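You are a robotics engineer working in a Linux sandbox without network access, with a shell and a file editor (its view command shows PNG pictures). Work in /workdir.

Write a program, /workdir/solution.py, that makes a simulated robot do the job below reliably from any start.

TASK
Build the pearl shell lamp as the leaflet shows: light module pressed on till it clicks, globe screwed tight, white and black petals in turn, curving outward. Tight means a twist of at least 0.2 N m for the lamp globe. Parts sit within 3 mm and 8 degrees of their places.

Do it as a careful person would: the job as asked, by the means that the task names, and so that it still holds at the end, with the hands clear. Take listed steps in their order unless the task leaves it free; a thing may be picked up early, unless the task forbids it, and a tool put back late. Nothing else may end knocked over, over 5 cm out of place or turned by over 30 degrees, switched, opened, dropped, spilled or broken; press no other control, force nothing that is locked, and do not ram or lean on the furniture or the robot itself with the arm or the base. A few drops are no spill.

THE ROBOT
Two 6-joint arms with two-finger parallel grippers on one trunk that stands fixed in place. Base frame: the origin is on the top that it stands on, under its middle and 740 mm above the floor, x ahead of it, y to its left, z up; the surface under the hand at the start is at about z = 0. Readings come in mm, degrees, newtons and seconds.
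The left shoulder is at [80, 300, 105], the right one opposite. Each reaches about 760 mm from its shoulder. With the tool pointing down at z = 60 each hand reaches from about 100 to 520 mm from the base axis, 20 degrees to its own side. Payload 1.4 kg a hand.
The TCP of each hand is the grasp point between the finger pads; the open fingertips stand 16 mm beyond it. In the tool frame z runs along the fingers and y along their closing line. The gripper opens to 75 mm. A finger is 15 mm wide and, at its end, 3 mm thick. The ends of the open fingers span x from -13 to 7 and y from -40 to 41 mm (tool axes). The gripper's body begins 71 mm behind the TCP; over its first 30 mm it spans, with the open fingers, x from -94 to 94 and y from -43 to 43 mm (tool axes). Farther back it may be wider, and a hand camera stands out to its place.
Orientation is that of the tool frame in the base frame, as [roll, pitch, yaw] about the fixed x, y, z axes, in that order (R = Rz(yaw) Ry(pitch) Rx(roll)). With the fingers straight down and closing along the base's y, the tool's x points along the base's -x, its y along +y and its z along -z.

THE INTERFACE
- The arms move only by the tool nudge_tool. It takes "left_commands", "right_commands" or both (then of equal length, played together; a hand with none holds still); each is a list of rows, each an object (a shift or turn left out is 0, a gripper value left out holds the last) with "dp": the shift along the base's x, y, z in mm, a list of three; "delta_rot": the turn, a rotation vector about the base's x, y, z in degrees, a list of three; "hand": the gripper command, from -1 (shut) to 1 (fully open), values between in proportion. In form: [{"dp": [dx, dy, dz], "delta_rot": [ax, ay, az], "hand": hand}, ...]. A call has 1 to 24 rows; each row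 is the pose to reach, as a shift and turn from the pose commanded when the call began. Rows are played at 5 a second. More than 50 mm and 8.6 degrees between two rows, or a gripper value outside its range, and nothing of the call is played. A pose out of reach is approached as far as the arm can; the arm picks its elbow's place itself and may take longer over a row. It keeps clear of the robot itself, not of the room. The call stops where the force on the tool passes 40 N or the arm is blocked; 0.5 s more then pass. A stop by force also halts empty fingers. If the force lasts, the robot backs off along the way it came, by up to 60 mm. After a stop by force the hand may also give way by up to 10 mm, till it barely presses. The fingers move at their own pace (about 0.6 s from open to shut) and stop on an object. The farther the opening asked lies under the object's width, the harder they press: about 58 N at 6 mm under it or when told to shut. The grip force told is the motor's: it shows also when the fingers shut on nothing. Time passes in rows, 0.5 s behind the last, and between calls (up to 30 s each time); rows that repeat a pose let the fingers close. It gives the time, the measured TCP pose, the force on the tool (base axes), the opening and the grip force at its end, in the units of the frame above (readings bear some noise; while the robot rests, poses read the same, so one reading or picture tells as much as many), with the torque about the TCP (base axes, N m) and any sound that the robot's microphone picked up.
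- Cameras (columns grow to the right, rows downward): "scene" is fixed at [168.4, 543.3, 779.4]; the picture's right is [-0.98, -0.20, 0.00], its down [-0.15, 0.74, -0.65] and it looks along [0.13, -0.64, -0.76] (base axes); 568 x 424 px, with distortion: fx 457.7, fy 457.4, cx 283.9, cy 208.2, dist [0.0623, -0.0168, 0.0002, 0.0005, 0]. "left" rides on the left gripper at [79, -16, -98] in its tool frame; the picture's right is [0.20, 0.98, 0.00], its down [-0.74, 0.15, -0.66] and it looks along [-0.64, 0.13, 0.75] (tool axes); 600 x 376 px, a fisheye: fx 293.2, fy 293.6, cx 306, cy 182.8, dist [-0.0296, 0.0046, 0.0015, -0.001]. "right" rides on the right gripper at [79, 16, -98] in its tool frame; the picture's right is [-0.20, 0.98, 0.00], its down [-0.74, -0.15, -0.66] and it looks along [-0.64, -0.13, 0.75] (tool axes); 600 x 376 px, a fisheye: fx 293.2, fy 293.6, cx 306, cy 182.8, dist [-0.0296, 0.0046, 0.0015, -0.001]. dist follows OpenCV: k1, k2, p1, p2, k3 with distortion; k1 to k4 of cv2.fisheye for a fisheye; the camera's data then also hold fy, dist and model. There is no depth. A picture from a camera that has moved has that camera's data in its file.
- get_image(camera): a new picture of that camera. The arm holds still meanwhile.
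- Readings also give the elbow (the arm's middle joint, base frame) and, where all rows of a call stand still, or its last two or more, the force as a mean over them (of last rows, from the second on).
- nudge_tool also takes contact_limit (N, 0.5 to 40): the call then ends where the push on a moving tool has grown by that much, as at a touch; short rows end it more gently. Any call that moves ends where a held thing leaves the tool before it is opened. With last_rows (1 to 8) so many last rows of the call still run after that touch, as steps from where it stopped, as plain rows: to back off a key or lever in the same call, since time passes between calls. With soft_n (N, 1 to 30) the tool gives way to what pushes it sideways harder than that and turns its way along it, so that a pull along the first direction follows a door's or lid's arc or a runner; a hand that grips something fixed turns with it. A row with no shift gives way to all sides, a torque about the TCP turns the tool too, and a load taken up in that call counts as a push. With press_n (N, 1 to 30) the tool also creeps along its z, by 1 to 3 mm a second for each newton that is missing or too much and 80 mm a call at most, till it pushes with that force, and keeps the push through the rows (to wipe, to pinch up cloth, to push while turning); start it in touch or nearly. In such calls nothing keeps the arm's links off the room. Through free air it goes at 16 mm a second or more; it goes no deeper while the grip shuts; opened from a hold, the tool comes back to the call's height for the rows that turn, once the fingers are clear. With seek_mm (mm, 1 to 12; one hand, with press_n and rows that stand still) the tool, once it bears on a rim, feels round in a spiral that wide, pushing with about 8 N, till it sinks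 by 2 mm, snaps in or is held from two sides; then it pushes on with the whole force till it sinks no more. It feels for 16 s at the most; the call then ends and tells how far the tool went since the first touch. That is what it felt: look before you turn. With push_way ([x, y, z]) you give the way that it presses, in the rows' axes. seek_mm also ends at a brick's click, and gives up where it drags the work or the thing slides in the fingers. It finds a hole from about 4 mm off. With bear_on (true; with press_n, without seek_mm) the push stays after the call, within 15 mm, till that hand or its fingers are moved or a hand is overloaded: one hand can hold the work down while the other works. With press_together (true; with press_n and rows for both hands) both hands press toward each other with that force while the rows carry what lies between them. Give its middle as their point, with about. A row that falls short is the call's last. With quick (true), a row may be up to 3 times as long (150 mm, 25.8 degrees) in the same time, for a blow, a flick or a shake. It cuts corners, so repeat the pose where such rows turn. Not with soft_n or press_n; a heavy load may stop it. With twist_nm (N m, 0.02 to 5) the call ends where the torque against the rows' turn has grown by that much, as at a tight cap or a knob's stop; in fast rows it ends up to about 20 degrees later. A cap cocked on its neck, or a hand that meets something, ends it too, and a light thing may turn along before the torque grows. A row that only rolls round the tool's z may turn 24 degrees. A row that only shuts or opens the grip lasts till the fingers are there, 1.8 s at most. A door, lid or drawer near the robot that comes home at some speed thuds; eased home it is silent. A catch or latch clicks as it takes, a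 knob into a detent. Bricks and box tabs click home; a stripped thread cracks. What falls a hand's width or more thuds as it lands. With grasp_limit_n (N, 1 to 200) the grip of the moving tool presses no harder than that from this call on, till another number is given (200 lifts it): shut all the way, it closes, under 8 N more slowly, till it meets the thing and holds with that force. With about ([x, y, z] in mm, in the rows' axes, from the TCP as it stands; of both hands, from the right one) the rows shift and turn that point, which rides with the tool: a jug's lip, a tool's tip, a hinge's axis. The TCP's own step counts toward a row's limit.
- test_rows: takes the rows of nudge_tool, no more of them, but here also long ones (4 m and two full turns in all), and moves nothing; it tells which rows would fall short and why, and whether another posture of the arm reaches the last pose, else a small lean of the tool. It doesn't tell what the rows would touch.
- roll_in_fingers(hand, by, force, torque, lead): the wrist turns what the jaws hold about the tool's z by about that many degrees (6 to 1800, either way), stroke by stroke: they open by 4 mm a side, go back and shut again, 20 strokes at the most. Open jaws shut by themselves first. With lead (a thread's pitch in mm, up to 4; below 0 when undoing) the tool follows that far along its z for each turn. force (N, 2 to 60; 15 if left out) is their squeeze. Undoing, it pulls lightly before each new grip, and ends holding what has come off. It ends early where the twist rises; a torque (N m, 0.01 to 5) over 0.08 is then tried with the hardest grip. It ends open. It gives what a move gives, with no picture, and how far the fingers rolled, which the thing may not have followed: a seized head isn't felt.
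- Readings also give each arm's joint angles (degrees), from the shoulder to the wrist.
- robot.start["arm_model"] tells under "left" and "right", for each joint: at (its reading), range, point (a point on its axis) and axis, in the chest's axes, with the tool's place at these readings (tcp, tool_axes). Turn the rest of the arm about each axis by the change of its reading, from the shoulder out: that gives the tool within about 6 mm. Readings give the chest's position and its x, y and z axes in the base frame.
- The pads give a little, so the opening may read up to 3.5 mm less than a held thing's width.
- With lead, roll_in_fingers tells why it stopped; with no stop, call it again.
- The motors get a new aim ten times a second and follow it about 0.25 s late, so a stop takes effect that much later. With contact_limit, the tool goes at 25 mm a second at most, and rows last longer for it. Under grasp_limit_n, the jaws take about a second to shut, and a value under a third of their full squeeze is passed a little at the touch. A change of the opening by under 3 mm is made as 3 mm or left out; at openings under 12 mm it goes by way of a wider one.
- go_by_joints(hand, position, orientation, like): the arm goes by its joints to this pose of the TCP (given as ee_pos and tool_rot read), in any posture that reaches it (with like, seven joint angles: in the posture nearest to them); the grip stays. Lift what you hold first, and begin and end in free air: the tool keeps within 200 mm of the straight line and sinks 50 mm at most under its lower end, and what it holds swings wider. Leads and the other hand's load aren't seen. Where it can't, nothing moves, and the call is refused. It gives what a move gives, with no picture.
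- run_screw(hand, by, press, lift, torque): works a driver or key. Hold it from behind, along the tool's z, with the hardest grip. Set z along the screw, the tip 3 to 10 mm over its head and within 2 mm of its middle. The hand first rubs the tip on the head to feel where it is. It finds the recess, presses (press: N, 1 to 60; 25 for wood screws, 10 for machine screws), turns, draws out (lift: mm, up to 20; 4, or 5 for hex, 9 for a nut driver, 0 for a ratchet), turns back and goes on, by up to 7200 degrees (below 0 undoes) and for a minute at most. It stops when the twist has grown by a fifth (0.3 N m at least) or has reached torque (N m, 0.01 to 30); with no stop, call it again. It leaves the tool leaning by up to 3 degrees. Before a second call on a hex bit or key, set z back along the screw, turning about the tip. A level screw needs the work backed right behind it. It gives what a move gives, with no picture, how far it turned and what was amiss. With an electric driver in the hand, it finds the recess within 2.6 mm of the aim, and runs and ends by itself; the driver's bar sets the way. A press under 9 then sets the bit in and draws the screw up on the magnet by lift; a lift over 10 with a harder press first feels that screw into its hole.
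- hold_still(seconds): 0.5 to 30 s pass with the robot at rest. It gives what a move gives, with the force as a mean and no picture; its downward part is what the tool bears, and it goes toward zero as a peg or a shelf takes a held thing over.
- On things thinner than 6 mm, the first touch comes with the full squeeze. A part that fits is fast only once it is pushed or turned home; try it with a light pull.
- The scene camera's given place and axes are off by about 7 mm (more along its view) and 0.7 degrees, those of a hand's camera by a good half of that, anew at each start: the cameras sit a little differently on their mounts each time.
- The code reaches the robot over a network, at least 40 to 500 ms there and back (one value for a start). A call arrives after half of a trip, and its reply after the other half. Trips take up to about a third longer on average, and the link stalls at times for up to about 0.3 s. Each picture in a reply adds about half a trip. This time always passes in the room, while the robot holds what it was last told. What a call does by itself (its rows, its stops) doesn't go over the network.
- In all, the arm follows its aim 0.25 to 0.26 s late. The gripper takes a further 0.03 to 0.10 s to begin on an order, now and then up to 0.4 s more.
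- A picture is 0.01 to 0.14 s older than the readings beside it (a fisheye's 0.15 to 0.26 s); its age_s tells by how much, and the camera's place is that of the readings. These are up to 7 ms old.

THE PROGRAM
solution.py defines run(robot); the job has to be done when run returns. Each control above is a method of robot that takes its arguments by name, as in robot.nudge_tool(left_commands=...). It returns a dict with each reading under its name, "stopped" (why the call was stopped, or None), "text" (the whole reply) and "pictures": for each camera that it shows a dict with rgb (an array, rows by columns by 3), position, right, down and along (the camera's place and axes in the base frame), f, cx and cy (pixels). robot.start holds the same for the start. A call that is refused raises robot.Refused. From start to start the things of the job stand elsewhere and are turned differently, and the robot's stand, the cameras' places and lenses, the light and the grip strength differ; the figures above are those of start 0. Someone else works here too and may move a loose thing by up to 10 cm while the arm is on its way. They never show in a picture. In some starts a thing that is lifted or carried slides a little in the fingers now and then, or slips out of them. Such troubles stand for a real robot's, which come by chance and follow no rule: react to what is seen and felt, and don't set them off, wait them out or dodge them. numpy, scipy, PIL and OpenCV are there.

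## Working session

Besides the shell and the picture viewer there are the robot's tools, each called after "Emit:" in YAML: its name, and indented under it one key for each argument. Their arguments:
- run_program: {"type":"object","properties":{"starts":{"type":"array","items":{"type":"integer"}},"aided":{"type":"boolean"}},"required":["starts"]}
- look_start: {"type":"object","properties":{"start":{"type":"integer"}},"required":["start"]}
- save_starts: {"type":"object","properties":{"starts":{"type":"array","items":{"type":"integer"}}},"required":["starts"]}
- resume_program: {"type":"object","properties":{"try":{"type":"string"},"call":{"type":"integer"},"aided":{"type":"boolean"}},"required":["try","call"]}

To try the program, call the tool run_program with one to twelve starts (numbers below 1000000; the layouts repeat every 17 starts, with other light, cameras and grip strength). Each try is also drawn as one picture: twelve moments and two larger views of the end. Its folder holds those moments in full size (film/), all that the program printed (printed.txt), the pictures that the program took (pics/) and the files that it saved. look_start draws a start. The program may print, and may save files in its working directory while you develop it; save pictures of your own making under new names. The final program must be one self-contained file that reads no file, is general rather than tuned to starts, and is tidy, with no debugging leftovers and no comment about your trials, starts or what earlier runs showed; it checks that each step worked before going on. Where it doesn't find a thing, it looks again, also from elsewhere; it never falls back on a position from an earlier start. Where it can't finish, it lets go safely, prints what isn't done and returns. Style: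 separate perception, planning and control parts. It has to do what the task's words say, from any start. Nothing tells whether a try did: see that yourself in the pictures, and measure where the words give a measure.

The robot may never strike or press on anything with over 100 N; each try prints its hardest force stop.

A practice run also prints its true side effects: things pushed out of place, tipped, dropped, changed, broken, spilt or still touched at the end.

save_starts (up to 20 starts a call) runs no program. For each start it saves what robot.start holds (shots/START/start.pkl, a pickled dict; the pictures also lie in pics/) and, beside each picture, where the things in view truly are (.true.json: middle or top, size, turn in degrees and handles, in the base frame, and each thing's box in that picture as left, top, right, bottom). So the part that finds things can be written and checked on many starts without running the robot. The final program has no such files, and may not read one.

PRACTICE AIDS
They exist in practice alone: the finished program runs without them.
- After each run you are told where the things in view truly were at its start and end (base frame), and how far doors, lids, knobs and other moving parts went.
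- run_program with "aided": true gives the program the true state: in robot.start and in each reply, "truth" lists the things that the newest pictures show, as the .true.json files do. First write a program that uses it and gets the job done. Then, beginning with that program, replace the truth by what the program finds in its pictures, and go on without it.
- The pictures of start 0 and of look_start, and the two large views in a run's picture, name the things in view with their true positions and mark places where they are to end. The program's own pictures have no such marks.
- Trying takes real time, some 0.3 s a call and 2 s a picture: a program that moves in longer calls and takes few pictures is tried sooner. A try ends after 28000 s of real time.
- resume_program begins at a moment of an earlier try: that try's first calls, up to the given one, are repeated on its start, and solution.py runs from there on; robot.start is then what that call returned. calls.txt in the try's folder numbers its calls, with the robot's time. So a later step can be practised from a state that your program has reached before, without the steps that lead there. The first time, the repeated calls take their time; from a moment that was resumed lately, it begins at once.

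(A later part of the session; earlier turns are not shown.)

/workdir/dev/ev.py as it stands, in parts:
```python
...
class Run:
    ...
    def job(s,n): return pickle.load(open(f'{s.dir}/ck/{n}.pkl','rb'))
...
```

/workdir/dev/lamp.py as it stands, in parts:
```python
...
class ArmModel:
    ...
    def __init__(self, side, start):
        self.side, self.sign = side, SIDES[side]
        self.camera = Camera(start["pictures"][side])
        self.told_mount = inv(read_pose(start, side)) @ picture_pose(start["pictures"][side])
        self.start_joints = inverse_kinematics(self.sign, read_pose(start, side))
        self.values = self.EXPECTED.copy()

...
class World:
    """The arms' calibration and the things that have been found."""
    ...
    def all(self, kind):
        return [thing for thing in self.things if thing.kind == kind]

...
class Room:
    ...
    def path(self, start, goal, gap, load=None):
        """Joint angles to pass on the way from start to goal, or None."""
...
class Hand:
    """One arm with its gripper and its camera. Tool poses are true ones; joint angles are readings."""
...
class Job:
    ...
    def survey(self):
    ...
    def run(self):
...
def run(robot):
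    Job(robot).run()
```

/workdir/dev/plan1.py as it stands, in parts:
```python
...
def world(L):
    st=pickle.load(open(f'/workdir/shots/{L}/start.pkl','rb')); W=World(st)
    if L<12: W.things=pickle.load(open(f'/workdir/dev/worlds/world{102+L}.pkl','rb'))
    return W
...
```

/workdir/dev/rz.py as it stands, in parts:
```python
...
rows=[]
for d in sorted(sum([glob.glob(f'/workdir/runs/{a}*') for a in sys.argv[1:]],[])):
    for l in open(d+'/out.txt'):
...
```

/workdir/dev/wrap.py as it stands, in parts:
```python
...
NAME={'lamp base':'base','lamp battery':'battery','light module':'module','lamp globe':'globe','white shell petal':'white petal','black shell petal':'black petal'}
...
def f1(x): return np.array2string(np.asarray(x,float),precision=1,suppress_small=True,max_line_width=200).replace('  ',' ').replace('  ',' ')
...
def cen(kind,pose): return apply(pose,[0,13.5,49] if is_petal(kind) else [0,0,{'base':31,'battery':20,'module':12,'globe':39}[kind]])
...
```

```bash
cd /workdir && cat dev/ev.py dev/md.py dev/sheet.py; ls runs/055_start215/v | sort -n | head -60 | tr '\n' ' '; ls runs/055_start215/ck | sort -n | tr '\n' ' '; sed -n '/^\[222 /,/^\[250 /p' runs/055_start215/out.txt | cut -c1-200
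```

```text
from wrap import *
import lib
np.set_printoptions(precision=2,suppress=True,linewidth=220)
class Run:
    def __init__(s,run):
        s.dir=glob.glob(f'/workdir/runs/{run}*')[0]; d=pickle.load(open(s.dir+'/log.pkl','rb')); s.log={n:(a,k,r) for n,a,k,r in d['log']}; s.ev=d['ev']; s.arms=d['arms']
    def view(s,n,gap=None):
        a,k,r=s.log[n]; h=k['camera']; p={**r['pic'],'rgb':cv2.imread(f'{s.dir}/v/{n}.png')[...,::-1].copy()}
        m=n
        while gap is None: m-=1; gap=s.log[m][2].get(h+'_finger_gap')
        v=View(s.arms[h],p,gap); v.raw=p['rgb']; v.mask_fingers(); v.even_light(); v.truth=r.get('truth'); return v
    def job(s,n): return pickle.load(open(f'{s.dir}/ck/{n}.pkl','rb'))
def over(v,items,k=3,size=(400,400),at=None,mask=False):
    im=cv2.resize(v.raw,None,fx=k,fy=k,interpolation=cv2.INTER_CUBIC)
    if mask: im[cv2.resize(v.free,None,fx=k,fy=k,interpolation=0)==0]//=2
    for shape,T,col in items:
        for u in v.camera.project(apply(T,shape.outline(inv(T)[:3,3])[0])): cv2.circle(im,tuple(np.round((u+.5)*k-.5).astype(int)),1,col,-1)
    c=(v.camera.project(apply(items[0][1],items[0][0].middle)) if at is None else np.array(at))*k
    x=int(np.clip(c[0]-size[0]/2,0,im.shape[1]-size[0])); y=int(np.clip(c[1]-size[1]/2,0,im.shape[0]-size[1]))
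    return np.ascontiguousarray(im[y:y+size[1],x:x+size[0]][::-1,::-1])
def tile(R,n,k=2,size=(400,400)):
    v=R.view(n); it=[]
    for e in R.ev:
        if e['n']!=n: continue
        if e['k']=='load': S=SHAPES[e['after'].kind]; it+=[(S,inv(e['camera'])@e['after'].pose,(255,0,0)),(S,inv(e['camera'])@e['before'].pose,(0,255,0))]
        else: it+=[(SHAPES[e['kind']],e['after'],(255,0,255))]
    im=over(v,it,k,size) if it else cv2.resize(v.raw[::-1,::-1],size); cv2.putText(im,str(n),(4,16),0,.55,(255,255,0),2); return im
if __name__=='__main__':
    k=float(sys.argv[1]); ims=[]
    for a in sys.argv[2:]:
        run,ns=a.split(':'); R=Run(run); ims+=[tile(R,int(n),k,(400,400) if k>1.1 else (int(600*k),int(376*k))) for n in ns.split(',')]
    if os.path.exists('/workdir/view/a.png'): os.remove('/workdir/view/a.png')
    lib.sheet(ims,min(len(ims),3 if k>1.1 or k<.8 else 2))
from ev import *
import lamp,copy
def pics(run,ck,last):
    R=Run(run); out=[]
    for n in range(ck,last):
        if n not in R.log or R.log[n][0]!='get_image': continue
        v=R.view(n); v.n=n; out.append(v)
    return R,out
if __name__=='__main__':
  for run,ck,last in (('052_start167',90,135),('051_start141',138,200),('051_start147',133,200)):
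    R,V=pics(run,ck,last); W=R.job(ck).world
    for v in V:
        T=[t for t in v.truth if t['name']=='light module']
        if not T: continue
        t=T[0]; c=np.array(t['centre'],float)
        if not v.shows(apply(inv(v.pose),c[None]))[0] or norm(c-v.pose[:3,3])>450: continue
        th=Thing('module',shift(*c[:2],24)@turn('x',180)); lk=likeness(v,th); s=W.sight(v,th,th.doubt(4,4,2,1))
        ch=beliefs(v.colours(v.rgb)); G=list(blob_guesses(v,'module',ch,True)); d=[f'{norm((g[1]-c)[:2]):.0f}' for g in G]
        print(run[-3:],v.n,t['centre'],t['tilt'],'dist %.0f'%norm(c-v.pose[:3,3]),'blobs',d,'lk %.2f seen %.2f match %.2f'%(lk,s.seen,s.match))
import sys,cv2,numpy as np,glob,os
# sheet.py out cols scale rot files...
out,cols,sc,rot=sys.argv[1],int(sys.argv[2]),float(sys.argv[3]),int(sys.argv[4])
ims=[]
for f in sys.argv[5:]:
    im=cv2.imread(f)
    if rot and 'scene' not in f: im=im[::-1,::-1].copy()
    im=cv2.resize(im,None,fx=sc,fy=sc,interpolation=cv2.INTER_CUBIC if sc>1 else cv2.INTER_AREA)
    cv2.putText(im,os.path.basename(f)[:-4],(5,18),0,0.55,(0,255,255),1,cv2.LINE_AA)
    ims.append(im)
H=max(i.shape[0] for i in ims);W=max(i.shape[1] for i in ims)
ims=[cv2.copyMakeBorder(i,0,H-i.shape[0],0,W-i.shape[1],0) for i in ims]
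while len(ims)%cols: ims.append(ims[0]*0)
cv2.imwrite(out,np.vstack([np.hstack(ims[k:k+cols]) for k in range(0,len(ims),cols)]))
2.png 4.png 6.png 8.png 10.png 12.png 14.png 16.png 18.png 20.png 23.png 25.png 27.png 29.png 31.png 33.png 35.png 37.png 39.png 41.png 45.png 48.png 53.png 57.png 68.png 71.png 73.png 78.png 82.png 98.png 101.png 111.png 114.png 119.png 122.png 125.png 134.png 135.png 140.png 154.png 158.png 222.png 226.png 229.png 234.png 237.png 240.png 248.png 253.png 258.png 260.png 264.png 266.png 268.png 271.png 273.png 275.png 278.png 281.png 284.png 0.pkl 42.pkl 53.pkl 68.pkl 78.pkl 98.pkl 108.pkl 119.pkl 136.pkl 154.pkl 222.pkl 234.pkl 249.pkl 335.pkl 346.pkl 363.pkl 405.pkl 417.pkl 434.pkl 485.pkl 498.pkl 514.pkl 537.pkl 586.pkl 599.pkl 618.pkl 696.pkl 725.pkl 749.pkl 840.pkl 930.pkl 1026.pkl 1115.pkl 1204.pkl 1293.pkl 1383.pkl [222 451s]   lamp True slots 3 seen 0.49 m 0.90 truth [190.0, 104.0, 31.0] tilt 0 err [1.3 1.2 1.5] dtilt 0.8
[222 451s]   fitted globe [ 0.6 4. -0.5 5. -1.4 0. ] seen 1.00 m 0.68 truth [190.0, 104.0, 83.0] tilt 0 err [0.5 0.3 0. ] dtilt 0.0
[222 451s]   tight True
[222 451s] PICK white petal right cost 7.5 w 15.0 open 34.0 gc 0.4 at [ 428.8 -178.8 12.4] down 19.7
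[229 482s]   take truth [386.0, 194.0, 10.0] tilt 108 err [ 41.7 -374.9 3.8] dtilt -2.6
[232 489s]   gap 15.1 slip [ 0.3 0. 0.6 0. -0. 0. ]
[234 492s]   load own True 1 seen 0.63 q 0.91 step [-0.5 -3.5 -1.9 -0.4 0.8 -1.4] sd [0.3 0.5 0.4 0.6 0.3 0.6] truth [386.0, 194.0, 10.0] tilt 108 err [ 44.1 -372.3 44.6] dtilt -2.8
[234 492s] PASS cost 5.5 [ 317.4 -128. 125.5]
[237 498s]   load own True 1 seen 0.62 q 0.75 step [-0.3 -0.2 -0.2 0.1 0.1 -0.6] sd [0.3 0.4 0.3 0.4 0.3 0.5] truth [386.0, 194.0, 10.0] tilt 108 err [-103.3 -288.1 129.6] dtilt -23.3
[241 506s]   take truth [386.0, 194.0, 10.0] tilt 108 err [-102.9 -288.7 129.5] dtilt -20.7
[244 512s]   gap 3.6 slip [-0.4 -0. 0.4 0. 0.1 0. ]
[248 516s]   load other True 1 seen 0.77 q 0.74 step [ 4.2 -0.8 -0.6 -0.4 -3.6 1.4] sd [2. 1.2 1.6 0.7 0.7 0.8] truth [386.0, 194.0, 10.0] tilt 108 err [-103.1 -289.7 128.7] dtilt -23.3
[249 520s] FITP left cost 1.5 [150. 148.6 26. ] az 133 down 24.9
[253 531s]   lamp True slots 3 seen 0.70 m 0.89 truth [190.0, 104.0, 31.0] tilt 0 err [ 0.8 -0.5 0.9] dtilt 0.3
[258 540s]  m45 h8 eye 131/51/274 s0.75  at -5.3,0.6,23.2 r 11,9,0 st -1.5,0.4,-0.9 Fz 1 err [ -98.4 -182.8 103.3] dtilt -93.8
[260 542s]  m22 h8   at -4.0,-1.1,11.8 r 20,16,2 st -0.9,-1.8,2.0 Fz -4 
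[264 547s]   lamp True slots 5 seen 0.63 m 0.85 truth [190.0, 104.0, 31.0] tilt 0 err [3.8 1.3 1.8] dtilt 0.3
[264 547s]  m42 h8 eye 118/24/248 s0.78  at -2.6,0.6,9.3 r 21,15,3 st 1.3,1.7,-2.5 Fz -2 err [ -86.8 -183.5 88.3] dtilt -82.0
[266 549s]  m33 h8  go -3.7,11.0,6.6 at -3.5,10.4,8.0 r 21,15,1 st -0.2,0.4,-0.2 Fz 2 
[268 552s]  m42 h8  go -3.7,11.0,-1.6 at -4.0,12.3,4.1 r 21,16,1 st 0.2,0.2,2.1 Fz 18 
[269 553s]   raise -0.3 of -1.4
[271 555s]  m34 h8  go -3.7,1.3,6.6 at -4.4,2.0,4.7 r 21,15,0 st -0.1,0.4,0.6 Fz -1 
[273 557s]  m38 h8  go -3.7,0.8,-1.6 at -3.3,1.8,0.5 r 20,15,0 st -0.1,0.3,0.4 Fz 8 
[275 560s]  m27 h8  go -2.3,1.3,-2.0 at -3.1,1.8,-0.1 r 7,14,-0 st -0.1,0.1,1.3 Fz 3 
[278 563s]  m35 h8  go 1.4,1.8,-2.1 at 0.0,1.7,-0.7 r 7,14,0 st -0.1,0.4,1.8 Fz 4 
[281 566s]  m32 h8  go 4.0,1.7,-2.7 at 0.3,1.8,-0.6 r 7,14,0 st -0.5,0.6,1.2 Fz 2 
[284 569s]  m34 h8  go 4.0,1.8,-2.6 at 0.7,2.1,-0.7 r 7,14,0 st -0.7,0.8,0.8 Fz 3 
[287 572s]  m29 h8  go 4.0,2.1,-2.7 at 0.7,2.5,-0.5 r 7,14,-0 st -0.6,0.6,0.8 Fz 3 
[289 576s]  m38 h8  go 2.4,1.5,-6.2 at -4.3,-0.1,2.0 r -0,6,-2 st -3.9,1.2,2.6 Fz 16 
[289 576s]   planted -2.
[292 580s]  m44 h8  go -3.7,11.0,6.6 at -4.3,14.1,4.3 r 20,16,0 st -0.5,0.5,0.7 Fz -4 
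[294 582s]  m39 h8  go -3.7,11.0,6.6 at -2.9,12.5,5.7 r 20,15,0 st 0.0,0.0,0.1 Fz -3 
[296 585s]  m33 h8  go -3.7,11.0,-3.4 at -3.2,12.2,3.9 r 20,15,-0 st 0.3,0.1,2.0 Fz 19 
[297 586s]   raise -0.3 of -1.2
[299 588s]  m35 h8  go -3.7,1.3,6.6 at -4.3,0.7,8.4 r 20,15,-0 st 0.1,0.2,0.4 Fz -3 
[301 590s]  m36 h8  go -3.7,0.8,-3.4 at -3.8,1.7,0.2 r 20,15,0 st 0.1,-0.1,0.2 Fz 12 
[303 594s]  m31 h8  go -2.8,1.2,-3.7 at -3.2,2.4,-0.6 r 7,13,0 st 0.2,-0.0,1.1 Fz 7 
[306 596s]  m34 h8  go 1.3,2.4,-4.0 at 0.1,2.1,-1.8 r 7,13,0 st 0.2,0.0,0.6 Fz 2 
[309 600s]  m34 h8  go 4.0,2.1,-5.2 at 1.0,2.3,-2.6 r 7,14,0 st -0.0,0.2,2.0 Fz 4 
[312 603s]  m40 h8  go 4.0,2.3,-6.0 at 1.0,2.3,-2.6 r 7,14,0 st -0.0,0.3,1.7 Fz 3 
[315 606s]  m41 h8  go 4.0,2.3,-5.9 at 1.2,2.4,-2.5 r 7,14,0 st 0.1,0.2,2.1 Fz 5 
[318 609s]  m37 h8  go 4.0,2.4,-5.9 at 0.7,2.1,-2.5 r 7,14,-0 st -0.0,0.1,1.7 Fz 4 
[320 613s]  m28 h8  go 2.4,1.3,-9.9 at 0.0,0.9,-5.7 r -0,2,1 st -1.2,0.8,0.9 Fz 11 
[322 615s] MISS m22 h8  go 0.0,0.5,-13.2 at 1.7,-0.4,-8.5 r -1,1,1 st 0.0,0.0,0.0 Fz 17 
[324 617s] MISS m20 h8  go 1.0,-0.3,-16.0 at 1.7,-0.7,-10.2 r -1,1,2 st 0.0,0.0,0.0 Fz 22 
[326 619s] MISS m23 h8  go 1.0,-0.4,-17.5 at 2.0,-0.9,-13.2 r -1,1,2 st 0.0,0.0,0.0 Fz 18 
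[326 619s]   planted 13.2
[330 626s]   lamp True slots 4 seen 0.62 m 0.87 truth [191.0, 104.0, 31.0] tilt 0 err [2.4 1.2 2.2] dtilt 0.4
[330 626s]   fitted white petal False seen 0.85 m 0.32 truth [247.0, 336.0, 10.0] tilt 108 err [-106.2 -177.5 65. ] dtilt -108.0
[335 635s]   lamp True slots 3 seen 0.67 m 0.85 truth [191.0, 104.0, 31.0] tilt 0 err [-0.6 -0.5 0.5] dtilt 1.0
[335 635s]   fitted white petal [-0.3 -1.9 0.8 -2.5 -0.6 -0.3] seen 0.66 m 0.50 truth [247.0, 336.0, 10.0] tilt 108 err [-106.2 -177.5 65. ] dtilt -108.0
[335 635s] PICK white petal left cost 10.0 w 15.0 open 34.0 gc 0.2 at [247.4 336.8 11.4] down 4.4
[341 645s]   take truth [247.0, 336.0, 10.0] tilt 108 err [1.2 1.1 1.7] dtilt -0.5
[344 652s]   gap 15.5 slip [-0.3 -0. 0.8 -0. -0.2 -0. ]
[346 655s]   load own True 1 seen 0.54 q 0.98 step [ 0.1 -1. -0.9 -1.1 -0.2 0.2] sd [0.3 0.8 0.5 0.7 0.3 0.6] truth [246.0, 335.0, 55.0] tilt 107 err [1.4 1.5 1.6] dtilt -0.8
[346 655s] PASS cost 7.7 [382.7 24.4 146.6]
[349 662s]   load own True 1 seen 0.54 q 1.00 step [-0. -0.3 -0.2 0.6 0. 0.1] sd [0.3 0.7 0.3 0.6 0.2 0.6] truth [331.0, 27.0, 148.0] tilt 101 err [ 2.4 -1.3 0. ] dtilt -1.5
[355 674s]   take truth [332.0, 26.0, 149.0] tilt 101 err [ 1.3 -0.5 -1.5] dtilt -1.5
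[358 679s]   gap 3.6 slip [-0.1 -0. -0.8 -0. -0.1 0. ]
[362 684s]   load other True 1 seen 0.71 q 0.99 step [ 0. -0.4 -0.4 -0.1 0.1 -0. ] sd [1.9 1.2 1.5 0.8 0.7 0.8] truth [332.0, 25.0, 147.0] tilt 101 err [1.8 3. 2.5] dtilt -0.8
[363 688s] FITP right cost 2.5 [249.1 117.3 26. ] az 13 down 49.9
[369 703s]   lamp True slots 4 seen 0.76 m 0.86 truth [191.0, 104.0, 31.0] tilt 0 err [-0.8 -0.2 1.2] dtilt 1.1
[372 710s]  m63 h8 eye 79/35/226 s0.88  at 8.1,-2.1,20.5 r 11,-8,-0 st -0.4,-2.0,0.5 Fz 2 err [0.1 0.8 1.7] dtilt -0.2
[375 713s]  m60 h8   at 4.0,0.5,12.2 r 20,-15,-0 st -0.3,-0.5,0.6 Fz 1 
[379 720s]   lamp True slots 3 seen 0.53 m 0.73 truth [191.0, 104.0, 31.0] tilt 0 err [-0.7 -2.5 1.4] dtilt 1.0
[379 720s]  m92  eye 50/25/275 s0.79  at 6.5,0.3,11.4 r 20,-16,-0 st 2.5,-0.2,-0.8 Fz -0 err [-0. -0.5 1.3] dtilt 0.5
[381 722s]  m96   go 3.7,11.0,6.6 at 5.9,9.9,7.7 r 20,-16,-0 st 0.0,-0.1,0.3 Fz -4 
[383 724s]  m94   go 3.7,11.0,6.6 at 3.9,10.8,7.5 r 20,-15,0 st -0.0,-0.1,0.1 Fz -2 
[385 727s]  m93   go 3.7,11.0,-2.9 at 3.5,10.8,2.3 r 20,-15,0 st 0.3,0.1,0.3 Fz 9 
[386 728s]   raise 0.0 of 0.2
[388 730s]  m91   go 3.7,1.3,6.6 at 3.3,2.6,5.9 r 20,-15,0 st 1.0,0.8,-0.5 Fz 2 
[390 732s]  m92   go 3.7,0.8,-2.9 at 3.5,0.7,1.0 r 20,-15,-0 st 0.9,0.7,-0.5 Fz 8 
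[392 734s]  m90   go 3.7,2.3,6.6 at 3.7,1.0,6.3 r 20,-15,-0 st -0.2,-0.4,-0.0 Fz -3 
[394 736s]  m94   go 3.7,1.8,-2.9 at 4.3,0.2,-0.7 r 20,-15,-0 st -0.2,-0.2,0.1 Fz 6 
[396 739s]  m89   go 3.3,-0.3,-4.2 at 3.9,-0.4,-1.3 r 7,-13,-0 st 0.3,0.4,0.0 Fz 1 
[399 742s]  m87   go -0.6,-0.4,-4.3 at 1.4,-0.4,-4.6 r 7,-13,-0 st 1.0,1.4,-0.9 Fz 3 
[401 745s]  m80   go -1.2,-0.2,-11.7 at 0.9,0.3,-11.9 r 0,-1,-0 st 0.2,0.1,0.4 Fz 1 
[401 745s]   planted 11.9
[405 752s]   lamp True slots 2 seen 0.50 m 0.75 truth [191.0, 104.0, 31.0] tilt 0 err [-0.2 -2. 1.7] dtilt 0.9
[405 752s]   fitted white petal [ 0.4 0. 2.5 -2.3 1.7 0. ] seen 0.85 m 0.79 truth [264.0, 120.0, 74.0] tilt 4 err [-1.7 0.3 1. ] dtilt -4.0
[405 752s] PICK white petal left cost 8.8 w 15.0 open 34.0 gc 0.5 at [387. 193.6 10.9] down 11.9
[412 769s]   take truth [386.0, 194.0, 10.0] tilt 108 err [ 2.3 -1.7 -0.9] dtilt 1.9
[415 776s]   gap 15.5 slip [ 0.5 0. -0.6 -0. -0.2 0. ]
[417 778s]   load own True 1 seen 0.56 q 0.96 step [ 0.1 -0.1 0.6 -1.9 -0.2 0.2] sd [0.3 1.4 0.4 1.1 0.3 0.7] truth [385.0, 193.0, 53.0] tilt 107 err [ 2.1 -1.2 -0.2] dtilt 1.5
[417 778s] PASS cost 6.3 [281.1 -36.9 156.7]
[420 783s]   load own True 1 seen 0.56 q 1.00 step [-0.1 -0.8 -0.1 -0.5 0. -0.4] sd [0.3 1.1 0.3 0.9 0.2 0.6] truth [245.0, -66.0, 174.0] tilt 79 err [3.1 0.1 2.6] dtilt -1.1
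[426 795s]   take truth [244.0, -66.0, 174.0] tilt 79 err [2.1 0.4 2.9] dtilt -0.5
[429 801s]   gap 3.6 slip [-0.3 -0. 1.3 0. -0.3 -0. ]
[433 806s]   load other True 1 seen 0.72 q 0.96 step [ 0.6 -0.2 -0.4 0. -0.3 0. ] sd [1.8 1.3 1.6 0.8 0.7 0.8] truth [244.0, -66.0, 173.0] tilt 79 err [2.5 0.9 4.2] dtilt 0.0
[434 809s] FITP right cost 1.7 [172.5 47.1 26. ] az -107 down 25.
[439 821s]   lamp True slots 3 seen 0.67 m 0.88 truth [191.0, 104.0, 31.0] tilt 0 err [-1.6 -1.6 1.6] dtilt 1.2
[442 828s]  m53 h8 eye -126/27/329 s0.74  at -3.1,5.7,19.4 r 10,8,0 st -0.2,-0.1,-0.9 Fz 0 err [ 2. -2.4 0.6] dtilt 1.1
[445 831s]  m48 h8   at -3.1,-0.7,10.3 r 20,15,0 st -0.8,-0.5,0.2 Fz 1 
[450 844s]   lamp True slots 2 seen 0.78 m 0.87 truth [191.0, 104.0, 31.0] tilt 0 err [-0.1 -1.5 1.4] dtilt 1.2
[450 844s]  m77 h8 eye -78/23/285 s0.79  at -1.6,-2.0,11.3 r 20,15,0 st 1.5,-1.3,1.0 Fz 1 err [ 1.1 -0.6 2.2] dtilt 1.3
[452 846s]  m70   go -3.7,11.0,6.6 at -2.2,10.9,6.5 r 20,15,0 st 0.4,-0.4,0.1 Fz 2 
[454 849s]  m72   go -3.7,11.0,-2.0 at -2.8,11.0,3.7 r 20,15,1 st 0.3,-0.4,0.6 Fz 12 
[455 850s]   raise -0.2 of -1.0
[457 852s]  m77 h8  go -3.7,1.3,6.6 at -3.2,0.6,5.9 r 20,15,-0 st 0.0,-0.3,0.4 Fz -4 
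[459 854s]  m69 h8  go -3.7,0.8,-2.0 at -3.0,0.6,0.2 r 20,15,0 st 0.0,-0.1,0.1 Fz 2 
[461 857s]  m65 h8  go -2.0,0.1,-2.7 at -2.3,0.2,0.2 r 7,13,-1 st -0.2,0.8,1.6 Fz 2 
[464 860s]  m66 h8  go 2.2,0.2,-2.1 at -0.4,0.4,0.8 r 7,13,-1 st -0.3,1.2,1.1 Fz 2 
[467 864s]  m67 h8  go 4.0,0.4,-1.6 at -1.4,0.5,0.5 r 7,14,-1 st -0.2,1.1,0.0 Fz 3 
[470 867s]  m66 h8  go 3.1,0.5,-1.9 at -0.6,0.5,0.7 r 7,13,-1 st -0.2,1.0,1.1 Fz -1 
[473 870s]  m70 h8  go 3.9,0.5,-1.6 at -0.0,0.7,0.7 r 7,13,-1 st -0.2,1.3,0.6 Fz 0 
[475 873s]  m64 h8  go 2.0,0.4,-5.4 at -1.5,-0.6,-4.5 r -0,1,-0 st -0.0,0.5,-0.1 Fz 2 
[477 875s]  m63 h8  go 1.1,-0.4,-10.6 at -1.0,-0.5,-8.9 r 0,1,0 st -0.0,0.8,0.1 Fz 2 
[479 878s]  m68 h8  go -0.6,-0.3,-15.0 at -0.8,-0.6,-11.5 r -0,-0,0 st 0.1,0.9,0.4 Fz 8 
[481 880s]  m68 h8  go -0.5,-0.4,-16.1 at -0.6,-1.3,-12.0 r -0,-0,0 st -0.0,0.7,0.1 Fz 10 
[481 880s]   planted 12.
[485 885s]   lamp True slots 2 seen 0.77 m 0.89 truth [191.0, 104.0, 31.0] tilt 0 err [ 0.3 -1.5 1.1] dtilt 1.3
[485 885s]   fitted white petal [-0.6 0.1 1.2 -2.2 0.2 -0.2] seen 0.86 m 0.60 truth [168.0, 32.0, 74.0] tilt 4 err [0.4 2.2 1. ] dtilt -4.0
[485 885s] PICK black petal left cost 8.1 w 15.0 open 34.0 gc 0.0 at [ 225.8 -111.3 11.3] down 19.5
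[493 910s]   take truth [223.0, -112.0, 10.0] tilt 108 err [-1. -0. -0.4] dtilt -0.4
[496 918s]   gap 15.5 slip [ 0.3 -0. -1.1 -0. -0.1 0. ]
[498 920s]   load own True 1 seen 0.58 q 0.98 step [-0.1 0.4 -1.2 0.3 0.7 0. ] sd [0.3 0.5 0.4 0.5 0.3 0.5] truth [220.0, -114.0, 55.0] tilt 107 err [-0.9 0.5 0.2] dtilt 0.7
[498 920s] PASS cost 6.5 [307.1 64.9 154. ]
[501 926s]   load own True 1 seen 0.58 q 1.00 step [-0. -0.1 0. -0.1 -0.1 -0.5] sd [0.3 0.4 0.3 0.3 0.2 0.4] truth [261.0, 47.0, 171.0] tilt 83 err [ 3.1 -0.3 1.6] dtilt -0.8
[506 937s]   take truth [262.0, 47.0, 172.0] tilt 83 err [1.7 0.9 3.1] dtilt 1.1
[509 942s]   gap 3.6 slip [-1.3 -0. 1.6 -0. -0.6 -0. ]
[513 947s]   load other True 1 seen 0.74 q 0.92 step [-1.4 -0. -0.3 0.2 1.1 -0.4] sd [1.9 1.1 1.5 0.7 0.7 0.7] truth [262.0, 47.0, 171.0] tilt 84 err [1.3 2. 3.3] dtilt -0.2
[514 950s] FITP right cost 1.7 [231.1 60.1 26. ] az -47 down 37.
[519 962s]   lamp True slots 3 seen 0.71 m 0.90 truth [191.0, 104.0, 31.0] tilt 0 err [0.8 0.1 1.5] dtilt 1.1
[522 968s]  m85  eye -142/39/259 s0.73  at 7.7,-0.0,20.3 r 10,-8,0 st 0.1,-0.3,-0.5 Fz -2 err [ 3.6 -0.6 1.4] dtilt 0.2
[524 970s]  m87    at 4.7,-2.2,10.5 r 20,-15,-0 st 0.3,-1.9,1.3 Fz -2 
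[530 980s]   lamp False slots 1 seen 0.34 m 0.57 
[530 980s]   lamp False slots 1 seen 0.34 m 0.57 
[535 993s]   lamp True slots 3 seen 0.71 m 0.85 truth [191.0, 104.0, 31.0] tilt 0 err [-1.3 -0.7 2.6] dtilt 0.9
Trying again: the lamp had to be looked for.
[537 996s] FITP right cost 1.7 [229.6 58.6 26. ] az -48 down 37.
[541 1005s]   lamp True slots 3 seen 0.70 m 0.89 truth [191.0, 104.0, 31.0] tilt 0 err [1.4 0.4 1.8] dtilt 1.0
[544 1011s]  m91    at 10.6,2.1,17.7 r 10,-8,0 st 2.3,0.2,-1.1 Fz -3 
[547 1015s]  m80    at 2.8,-1.6,13.3 r 20,-15,-1 st 0.1,-1.5,1.2 Fz -4 
[552 1024s]   lamp True slots 1 seen 0.32 m 0.76 truth [191.0, 104.0, 31.0] tilt 0 err [-0.2 -2.4 1.5] dtilt 0.8
[552 1024s]  m90  eye 135/24/277 s0.77  at 3.2,-1.8,13.5 r 20,-15,-1 st 0.4,-0.2,0.2 Fz -1 err [-1.1 -2.7 1.6] dtilt 0.1
[554 1026s]  m87   go 3.7,11.0,6.6 at 5.6,11.1,5.8 r 20,-15,-1 st 0.5,-0.3,-0.2 Fz 2 
[556 1028s]  m88   go 3.7,11.0,-2.1 at 6.3,11.1,3.6 r 20,-15,-0 st 0.1,-0.2,0.8 Fz 11 
[557 1030s]   raise -0.1 of -0.9
[559 1031s]  m92   go 3.7,1.3,6.6 at 3.8,3.4,6.7 r 20,-15,0 st -0.3,0.6,0.2 Fz -1 
[561 1034s]  m81   go 3.7,0.8,-2.1 at 5.6,2.6,1.2 r 20,-15,0 st -0.4,0.4,-0.4 Fz 10 
[563 1035s]  m84   go 3.7,0.3,6.6 at 5.0,0.3,3.7 r 20,-15,0 st -0.5,0.3,-0.1 Fz -3 
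[565 1037s]  m91   go 3.7,0.3,6.6 at 5.3,0.9,6.5 r 20,-15,0 st 0.2,0.2,0.4 Fz -3 
[567 1039s]  m86   go 3.7,-0.2,-2.1 at 5.7,1.6,0.0 r 20,-15,-0 st -0.0,0.0,-0.4 Fz 3 
[569 1042s]  m85   go 4.7,1.1,-2.9 at 4.8,1.0,0.2 r 7,-13,-0 st -0.5,0.3,-0.1 Fz 7 
[572 1045s]  m88   go 0.3,1.0,-2.2 at 0.6,1.5,-1.8 r 7,-13,-0 st 0.3,-0.2,-0.4 Fz 0 
[575 1048s]  m87   go -3.9,1.5,-4.2 at 0.1,1.8,-2.6 r 7,-13,-0 st 0.6,-0.4,0.0 Fz 1 
[578 1051s]  m90   go -4.0,1.8,-5.0 at 0.5,2.0,-4.5 r 7,-14,0 st 0.5,-0.3,-0.8 Fz 4 
[580 1055s]  m93   go -1.7,1.2,-10.7 at -1.3,1.2,-10.0 r 0,-0,-0 st 0.9,-0.7,-0.3 Fz 2 
[582 1057s]  m90   go -0.8,0.7,-16.2 at -1.1,0.5,-12.2 r 0,-0,0 st -0.2,0.1,0.7 Fz 5 
[582 1057s]   planted 12.2
[586 1062s]   lamp True slots 1 seen 0.33 m 0.69 truth [191.0, 104.0, 31.0] tilt 0 err [ 1.5 -4. 0.8] dtilt 1.7
[586 1062s]   fitted black petal [ 0.3 -1.3 1.8 -1.8 0.2 1.6] seen 0.84 m 0.93 truth [242.0, 49.0, 74.0] tilt 4 err [-3.3 -0.4 1. ] dtilt -4.0
[586 1062s] PICK black petal right cost 7.8 w 15.0 open 34.0 gc 0.2 at [ 315.9 -147.3 11.2] down 4.8
[594 1080s]   take truth [312.0, -147.0, 10.0] tilt 108 err [1.2 0.2 0.8] dtilt 0.4
[597 1088s]   gap 15.5 slip [-0.3 -0. 0.9 -0. -0.2 0. ]
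[599 1090s]   load own True 1 seen 0.58 q 0.94 step [-0.1 -0.1 0.3 -0.5 0.1 -0. ] sd [0.3 0.9 0.5 0.8 0.3 0.7] truth [311.0, -147.0, 55.0] tilt 108 err [ 2.1 -0.6 1.9] dtilt 0.2
[599 1090s] PASS cost 5.8 [291.4 50.2 178.4]
[604 1100s]   load own True 1 seen 0.58 q 0.96 step [0. 0.2 0.1 0.9 0. 0. ] sd [0.3 0.7 0.3 0.6 0.2 0.6] truth [253.0, 72.0, 198.0] tilt 75 err [0.3 0.8 2.1] dtilt 0.4
[610 1112s]   take truth [253.0, 73.0, 197.0] tilt 75 err [ 3.1 -0.8 1.4] dtilt 0.2
[613 1118s]   gap 3.6 slip [-0.6 0. 0.2 0. 0. -0. ]
[617 1122s]   load other True 1 seen 0.72 q 1.00 step [-0.9 0.5 0.5 0.2 0.8 -0.6] sd [1.9 1.3 1.6 0.8 0.7 0.8] truth [253.0, 72.0, 196.0] tilt 75 err [ 2.2 -0.1 2.3] dtilt 0.8
[618 1126s] FITP left cost 1.5 [207.6 160.2 26. ] az 72 down 29.5
[624 1142s]   lamp True slots 2 seen 0.24 m 0.75 truth [191.0, 104.0, 31.0] tilt 0 err [2.1 1.6 2.2] dtilt 1.1
[627 1147s]  m90  eye -131/28/307 s0.78  at -9.0,-1.0,22.7 r 10,9,1 st -3.8,-2.0,1.1 Fz -3 err [-0. -0.9 1.8] dtilt 1.5
[629 1149s]  m74    at -1.4,0.0,10.0 r 20,15,1 st 1.7,-1.3,0.1 Fz -1 
[633 1159s]   lamp True slots 1 seen 0.60 m 0.82 truth [191.0, 104.0, 31.0] tilt 0 err [-0.8 -1.2 -1. ] dtilt 0.5
[633 1159s]  m80  eye 128/50/267 s0.80  at -2.6,1.1,9.1 r 19,14,1 st -1.2,1.1,-0.9 Fz -0 err [-0.3 0.7 1.5] dtilt 0.4
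[635 1161s]  m87   go -3.7,11.0,6.6 at -2.7,10.4,7.5 r 20,15,1 st 0.8,-0.6,-0.0 Fz -1 
[637 1163s]  m82   go -3.7,11.0,-1.7 at -3.3,11.3,2.9 r 20,15,0 st -0.0,0.7,0.8 Fz 20 
[638 1164s]   raise -0.1 of -0.3
[640 1166s]  m80   go -3.7,1.3,6.6 at -3.0,2.8,7.0 r 20,15,1 st 0.0,0.8,0.5 Fz -3 
[642 1168s]  m75   go -3.7,0.8,-1.7 at -3.8,2.2,3.0 r 20,15,0 st -0.1,1.2,1.1 Fz 14 
[644 1170s]  m80   go -3.7,0.3,6.6 at -3.5,1.4,6.3 r 20,15,0 st -0.2,0.4,0.3 Fz -4 
[646 1172s]  m75   go -3.7,-0.2,-1.7 at -4.4,0.8,1.5 r 20,15,0 st -0.0,0.9,0.8 Fz 8 
[648 1174s]  m79   go -5.2,-0.5,6.6 at -5.5,-0.3,6.9 r 20,15,0 st 0.1,0.5,0.5 Fz -3 
[650 1176s]  m79   go -5.2,-1.0,-1.7 at -5.4,-0.5,3.7 r 20,15,-0 st 0.1,0.7,0.9 Fz 19 
[652 1178s]  m75   go -3.7,2.1,6.6 at -3.1,-0.5,5.7 r 20,15,0 st -0.6,-0.5,-0.3 Fz -4 
[654 1180s]  m76   go -3.7,2.1,6.6 at -3.7,1.5,6.7 r 20,16,0 st -0.3,-0.1,-0.1 Fz -4 
[656 1182s]  m77   go -3.7,1.6,-1.7 at -2.6,1.4,1.4 r 20,15,0 st 0.3,0.3,0.8 Fz 8 
[658 1184s]  m78   go -6.2,3.5,6.6 at -4.9,3.2,6.2 r 20,15,0 st 0.5,-0.0,0.2 Fz -3 
[660 1187s]  m72   go -6.2,3.0,-1.7 at -5.3,3.1,3.1 r 20,15,0 st 0.3,0.2,0.9 Fz 19 
[660 1187s]   planted 0.
[663 1190s]  m84   go -3.7,11.0,6.6 at -5.6,8.7,7.1 r 20,15,0 st 0.4,0.4,0.5 Fz -1 
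[665 1192s]  m87   go -3.7,11.0,6.6 at -4.5,11.4,6.3 r 20,15,0 st 0.4,0.3,0.3 Fz -2 
[667 1194s]  m87   go -3.7,11.0,-1.6 at -5.0,11.2,5.1 r 20,15,0 st 0.3,0.3,1.3 Fz 21 
[668 1196s]   raise -1.1 of -2.2
[670 1197s]  m82   go -3.7,1.3,6.6 at -2.9,3.6,7.7 r 20,15,-0 st 0.1,0.3,0.2 Fz -3 
[672 1199s]  m79   go -3.7,1.3,6.6 at -2.5,1.4,7.5 r 20,15,-0 st -0.2,0.2,0.0 Fz -0 
[674 1201s]  m73   go -3.7,0.8,-1.6 at -4.5,1.9,0.3 r 20,15,0 st -0.0,-0.3,-0.1 Fz 8 
[676 1204s]  m84   go -3.5,1.4,-2.2 at -3.8,2.2,0.6 r 7,13,0 st -0.2,0.2,1.1 Fz 11 
[679 1207s]  m86   go 0.7,2.2,-1.4 at -3.0,2.4,-0.4 r 7,14,0 st -0.1,-0.1,0.1 Fz 6 
[682 1210s]  m80   go 1.5,2.4,-2.5 at -3.0,2.0,-0.5 r 6,14,1 st -0.0,-0.1,0.3 Fz 10 
[685 1213s]  m84   go 1.5,2.0,-2.6 at 0.8,2.3,-2.1 r 7,13,0 st 0.1,0.3,1.4 Fz 1 
[688 1216s]  m87   go 4.0,2.3,-4.2 at 1.2,2.8,-3.1 r 7,14,0 st 0.4,0.0,1.1 Fz 2 
[690 1220s]  m76   go 2.7,1.7,-8.8 at 1.9,2.4,-9.1 r 0,0,0 st -0.4,-0.0,-0.1 Fz 1 
[692 1222s]  m74   go 1.2,1.4,-14.8 at 0.9,1.5,-13.9 r 0,-0,0 st -0.3,0.0,0.0 Fz 8 
[692 1222s]   planted 13.9
[696 1228s]   lamp True slots 1 seen 0.57 m 0.86 truth [190.0, 104.0, 31.0] tilt 0 err [ 1.1 -1.4 -0.8] dtilt 0.6
[696 1228s]   fitted black petal [-0.1 -0.4 2.3 -2.7 -0.8 0.9] seen 0.83 m 0.85 truth [213.0, 176.0, 74.0] tilt 4 err [-1.3 -3. 1. ] dtilt -4.0
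[696 1228s] PICK black petal right cost 9.7 w 15.0 open 34.0 gc 0.5 at [ 348. -453.5 15.4] down 35.4
[702 1243s] search black petal [ 348. -453.5 15.4]
Trying again: the left arm stopped: stopped in row 11 (left hand): the arm was blocked (upper arm on something outside); the commanded pose is now the measured one.
[725 1291s] search black petal [ 348. -453.5 15.4]
Trying again: the left arm stopped: stopped in row 10 (left hand): the arm was blocked (upper arm on something outside); the commanded pose is now the measured one.
[749 1346s] search black petal [ 348. -453.5 15.4]
Trying again: the black petal is nowhere to be seen.
[840 1487s] search black petal [ 348. -453.5 15.4]
Trying again: the black petal is nowhere to be seen.
[930 1624s] search black petal [ 348. -453.5 15.4]
Trying again: the black petal is nowhere to be seen.
[1026 1773s] search black petal [ 348. -453.5 15.4]
Trying again: the black petal is nowhere to be seen.
[1115 1910s] search black petal [ 348. -453.5 15.4]
Trying again: the black petal is nowhere to be seen.
[1204 2048s] search black petal [ 348. -453.5 15.4]
Trying again: the black petal is nowhere to be seen.
[1293 2187s] search black petal [ 348. -453.5 15.4]
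Trying again: the black petal is nowhere to be seen.
[1383 2323s] stopped by harness
[1383 2323s] END cpu 152
```

```bash
cd /workdir && python3 dev/sheet.py view/a.png 3 0.66 1 runs/055_start215/v/{226,229,234,258,700,33}.png 2>&1 | tail -1; ls runs/055_start215/v | sort -n | awk -F. '$1>696 && $1<726' | tr '\n' ' '
```

```text
TypeError: 'NoneType' object is not subscriptable
701.png 705.png 708.png 712.png 718.png 723.png 
```

```bash
cd /workdir && python3 dev/sheet.py view/a.png 3 0.66 1 runs/055_start215/v/{226,229,234,258,701,33}.png 2>&1 | tail -1
```

```text
(no output)
```

View /workdir/view/a.png

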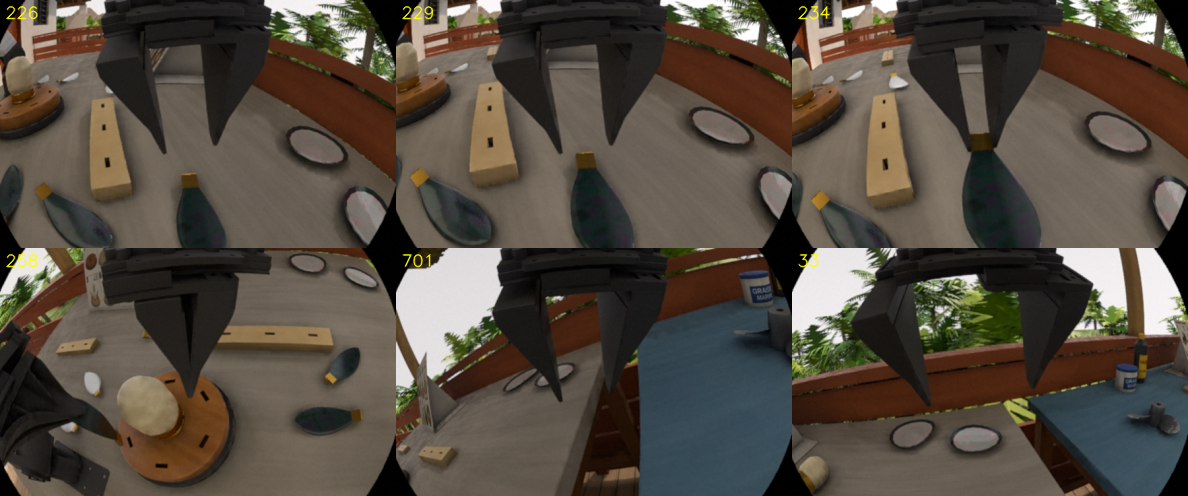

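```bash
cd /workdir && cat > dev/sv.py <<'E'
"""sv.py run...: replays the survey offline and compares with the truth"""
from ev import *
import lamp
class Replay:
    Refused=RuntimeError
    def __init__(s,R): s.R=R; s.n=0
    def nudge_tool(s,**k): s.n+=1; return s.R.log[s.n][2]
    def get_image(s,camera):
        s.n+=1; r=s.R.log[s.n][2]; return {'pictures':{camera:{**r['pic'],'rgb':cv2.imread(f'{s.R.dir}/v/{s.n}.png')[...,::-1].copy()}}}
def truth(R,last=42):
    T=[]
    for n in range(1,last+1):
        for t in R.log[n][2].get('truth') or []:
            if t['name'] in NAME and not any(u['name']==t['name'] and norm(np.subtract(u['centre'],t['centre']))<5 for u in T): T.append(t)
    return T
def replay(run):
    R=Run(run); j=R.job(0); rp=Replay(R); V=[]
    j.world.__dict__={**World.__new__(World).__dict__,**j.world.__dict__}
    for h in j.hands.values(): h.robot=rp
    p=Hand.picture
    def pic(h): v=p(h); v.n=rp.n; V.append(v); return v
    Hand.picture=pic
    try: j.survey()
    finally: Hand.picture=p
    return R,j,V
def report(run):
    t0=time.process_time(); R,j,V=replay(run); T=truth(R); out=[]; used=set()
    for th in j.world.things:
        if th.kind=='rack': continue
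        c=cen(th.kind,th.pose); d=[norm(c-t['centre']) for t in T]; k=int(np.argmin(d))
        if d[k]>7 or NAME[T[k]['name']]!=th.kind: out.append(f"BAD {th.kind} {f1(c)} ev {th.evidence:.1f} near {T[k]['name']} {d[k]:.0f}")
        if d[k]<25 and NAME[T[k]['name']]==th.kind: used.add(k)
    out+=[f"MISS {t['name']} {t['centre']}" for k,t in enumerate(T) if k not in used]
    ev=sorted((round(t.evidence,1),t.kind[:5]) for t in j.world.things)[:2]
    return f"{run[-12:]} L{int(run.split('start')[-1])%17} racks {len(j.world.all('rack'))} weakest {ev} cpu {time.process_time()-t0:.0f} "+'; '.join(out)
if __name__=='__main__':
    from multiprocessing import Pool
    runs=[os.path.basename(d) for a in sys.argv[1:] for d in sorted(glob.glob(f'/workdir/runs/{a}*'))]
    with Pool(2) as P:
        for l in P.imap(report,runs): print(l.replace('np.float64',''),flush=True)
E
cd dev; export OMP_NUM_THREADS=1 OPENBLAS_NUM_THREADS=1; ls -d ../runs/04[5-9]* ../runs/05* | sed 's/.*runs.//' | tr '\n' ' '; time python3 sv.py 055 2>&1 | tail -12
```

```text
045_start136 045_start138 045_start139 045_start142 045_start143 045_start144 045_start149 045_start150 046_start139 046_start150 047_start136 047_start138 047_start139 047_start142 047_start143 047_start144 047_start149 047_start150 048_start136 048_start137 048_start139 048_start142 048_start143 048_start144 048_start149 048_start150 048_start151 048_start152 049_start136 049_start137 049_start142 049_start143 049_start144 049_start149 049_start151 049_start152 050_start137 050_start138 050_start139 050_start142 050_start143 050_start144 050_start149 050_start150 051_start138 051_start139 051_start140 051_start141 051_start147 051_start148 052_start155 052_start159 052_start161 052_start165 052_start166 052_start167 052_start168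 052_start169 053_start102 053_start103 054_start175 054_start176 054_start178 054_start179 054_start180 054_start182 054_start184 054_start195 055_start204 055_start206 055_start211 055_start212 055_start214 055_start215 055_start218 055_start220 055_start204 L0 racks 2 weakest [((2.6), 'white'), ((2.8), 'globe')] cpu 13 BAD black petal [ 313.9 -387.3 15. ] ev 3.2 near black shell petal 8
055_start206 L2 racks 2 weakest [((3.1), 'batte'), ((3.5), 'base')] cpu 14 
055_start211 L7 racks 2 weakest [((3.4), 'base'), ((4.7), 'black')] cpu 14 
055_start212 L8 racks 2 weakest [((1.3), 'batte'), ((3.0), 'modul')] cpu 19 BAD white petal [363. 472. 10.] ev 3.4 near white shell petal 14
055_start214 L10 racks 2 weakest [((3.3), 'white'), ((3.6), 'globe')] cpu 14 
055_start215 L11 racks 2 weakest [((0.5), 'black'), ((3.7), 'base')] cpu 20 BAD white petal [ 428.9 -178.6 12. ] ev 5.6 near black shell petal 2; BAD black petal [ 348.1 -453.6 15.8] ev 0.5 near black shell petal 287; MISS white shell petal [144.0, 367.0, 10.0]; MISS black shell petal [428.0, -178.0, 10.0]
055_start218 L14 racks 2 weakest [((2.9), 'batte'), ((3.4), 'black')] cpu 14 
055_start220 L16 racks 2 weakest [((2.4), 'batte'), ((2.6), 'white')] cpu 17 BAD black petal [ 369.3 -124.2 10.2] ev 5.1 near black shell petal 9
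real	1m11.395s
user	2m3.508s
sys	0m1.345s
```

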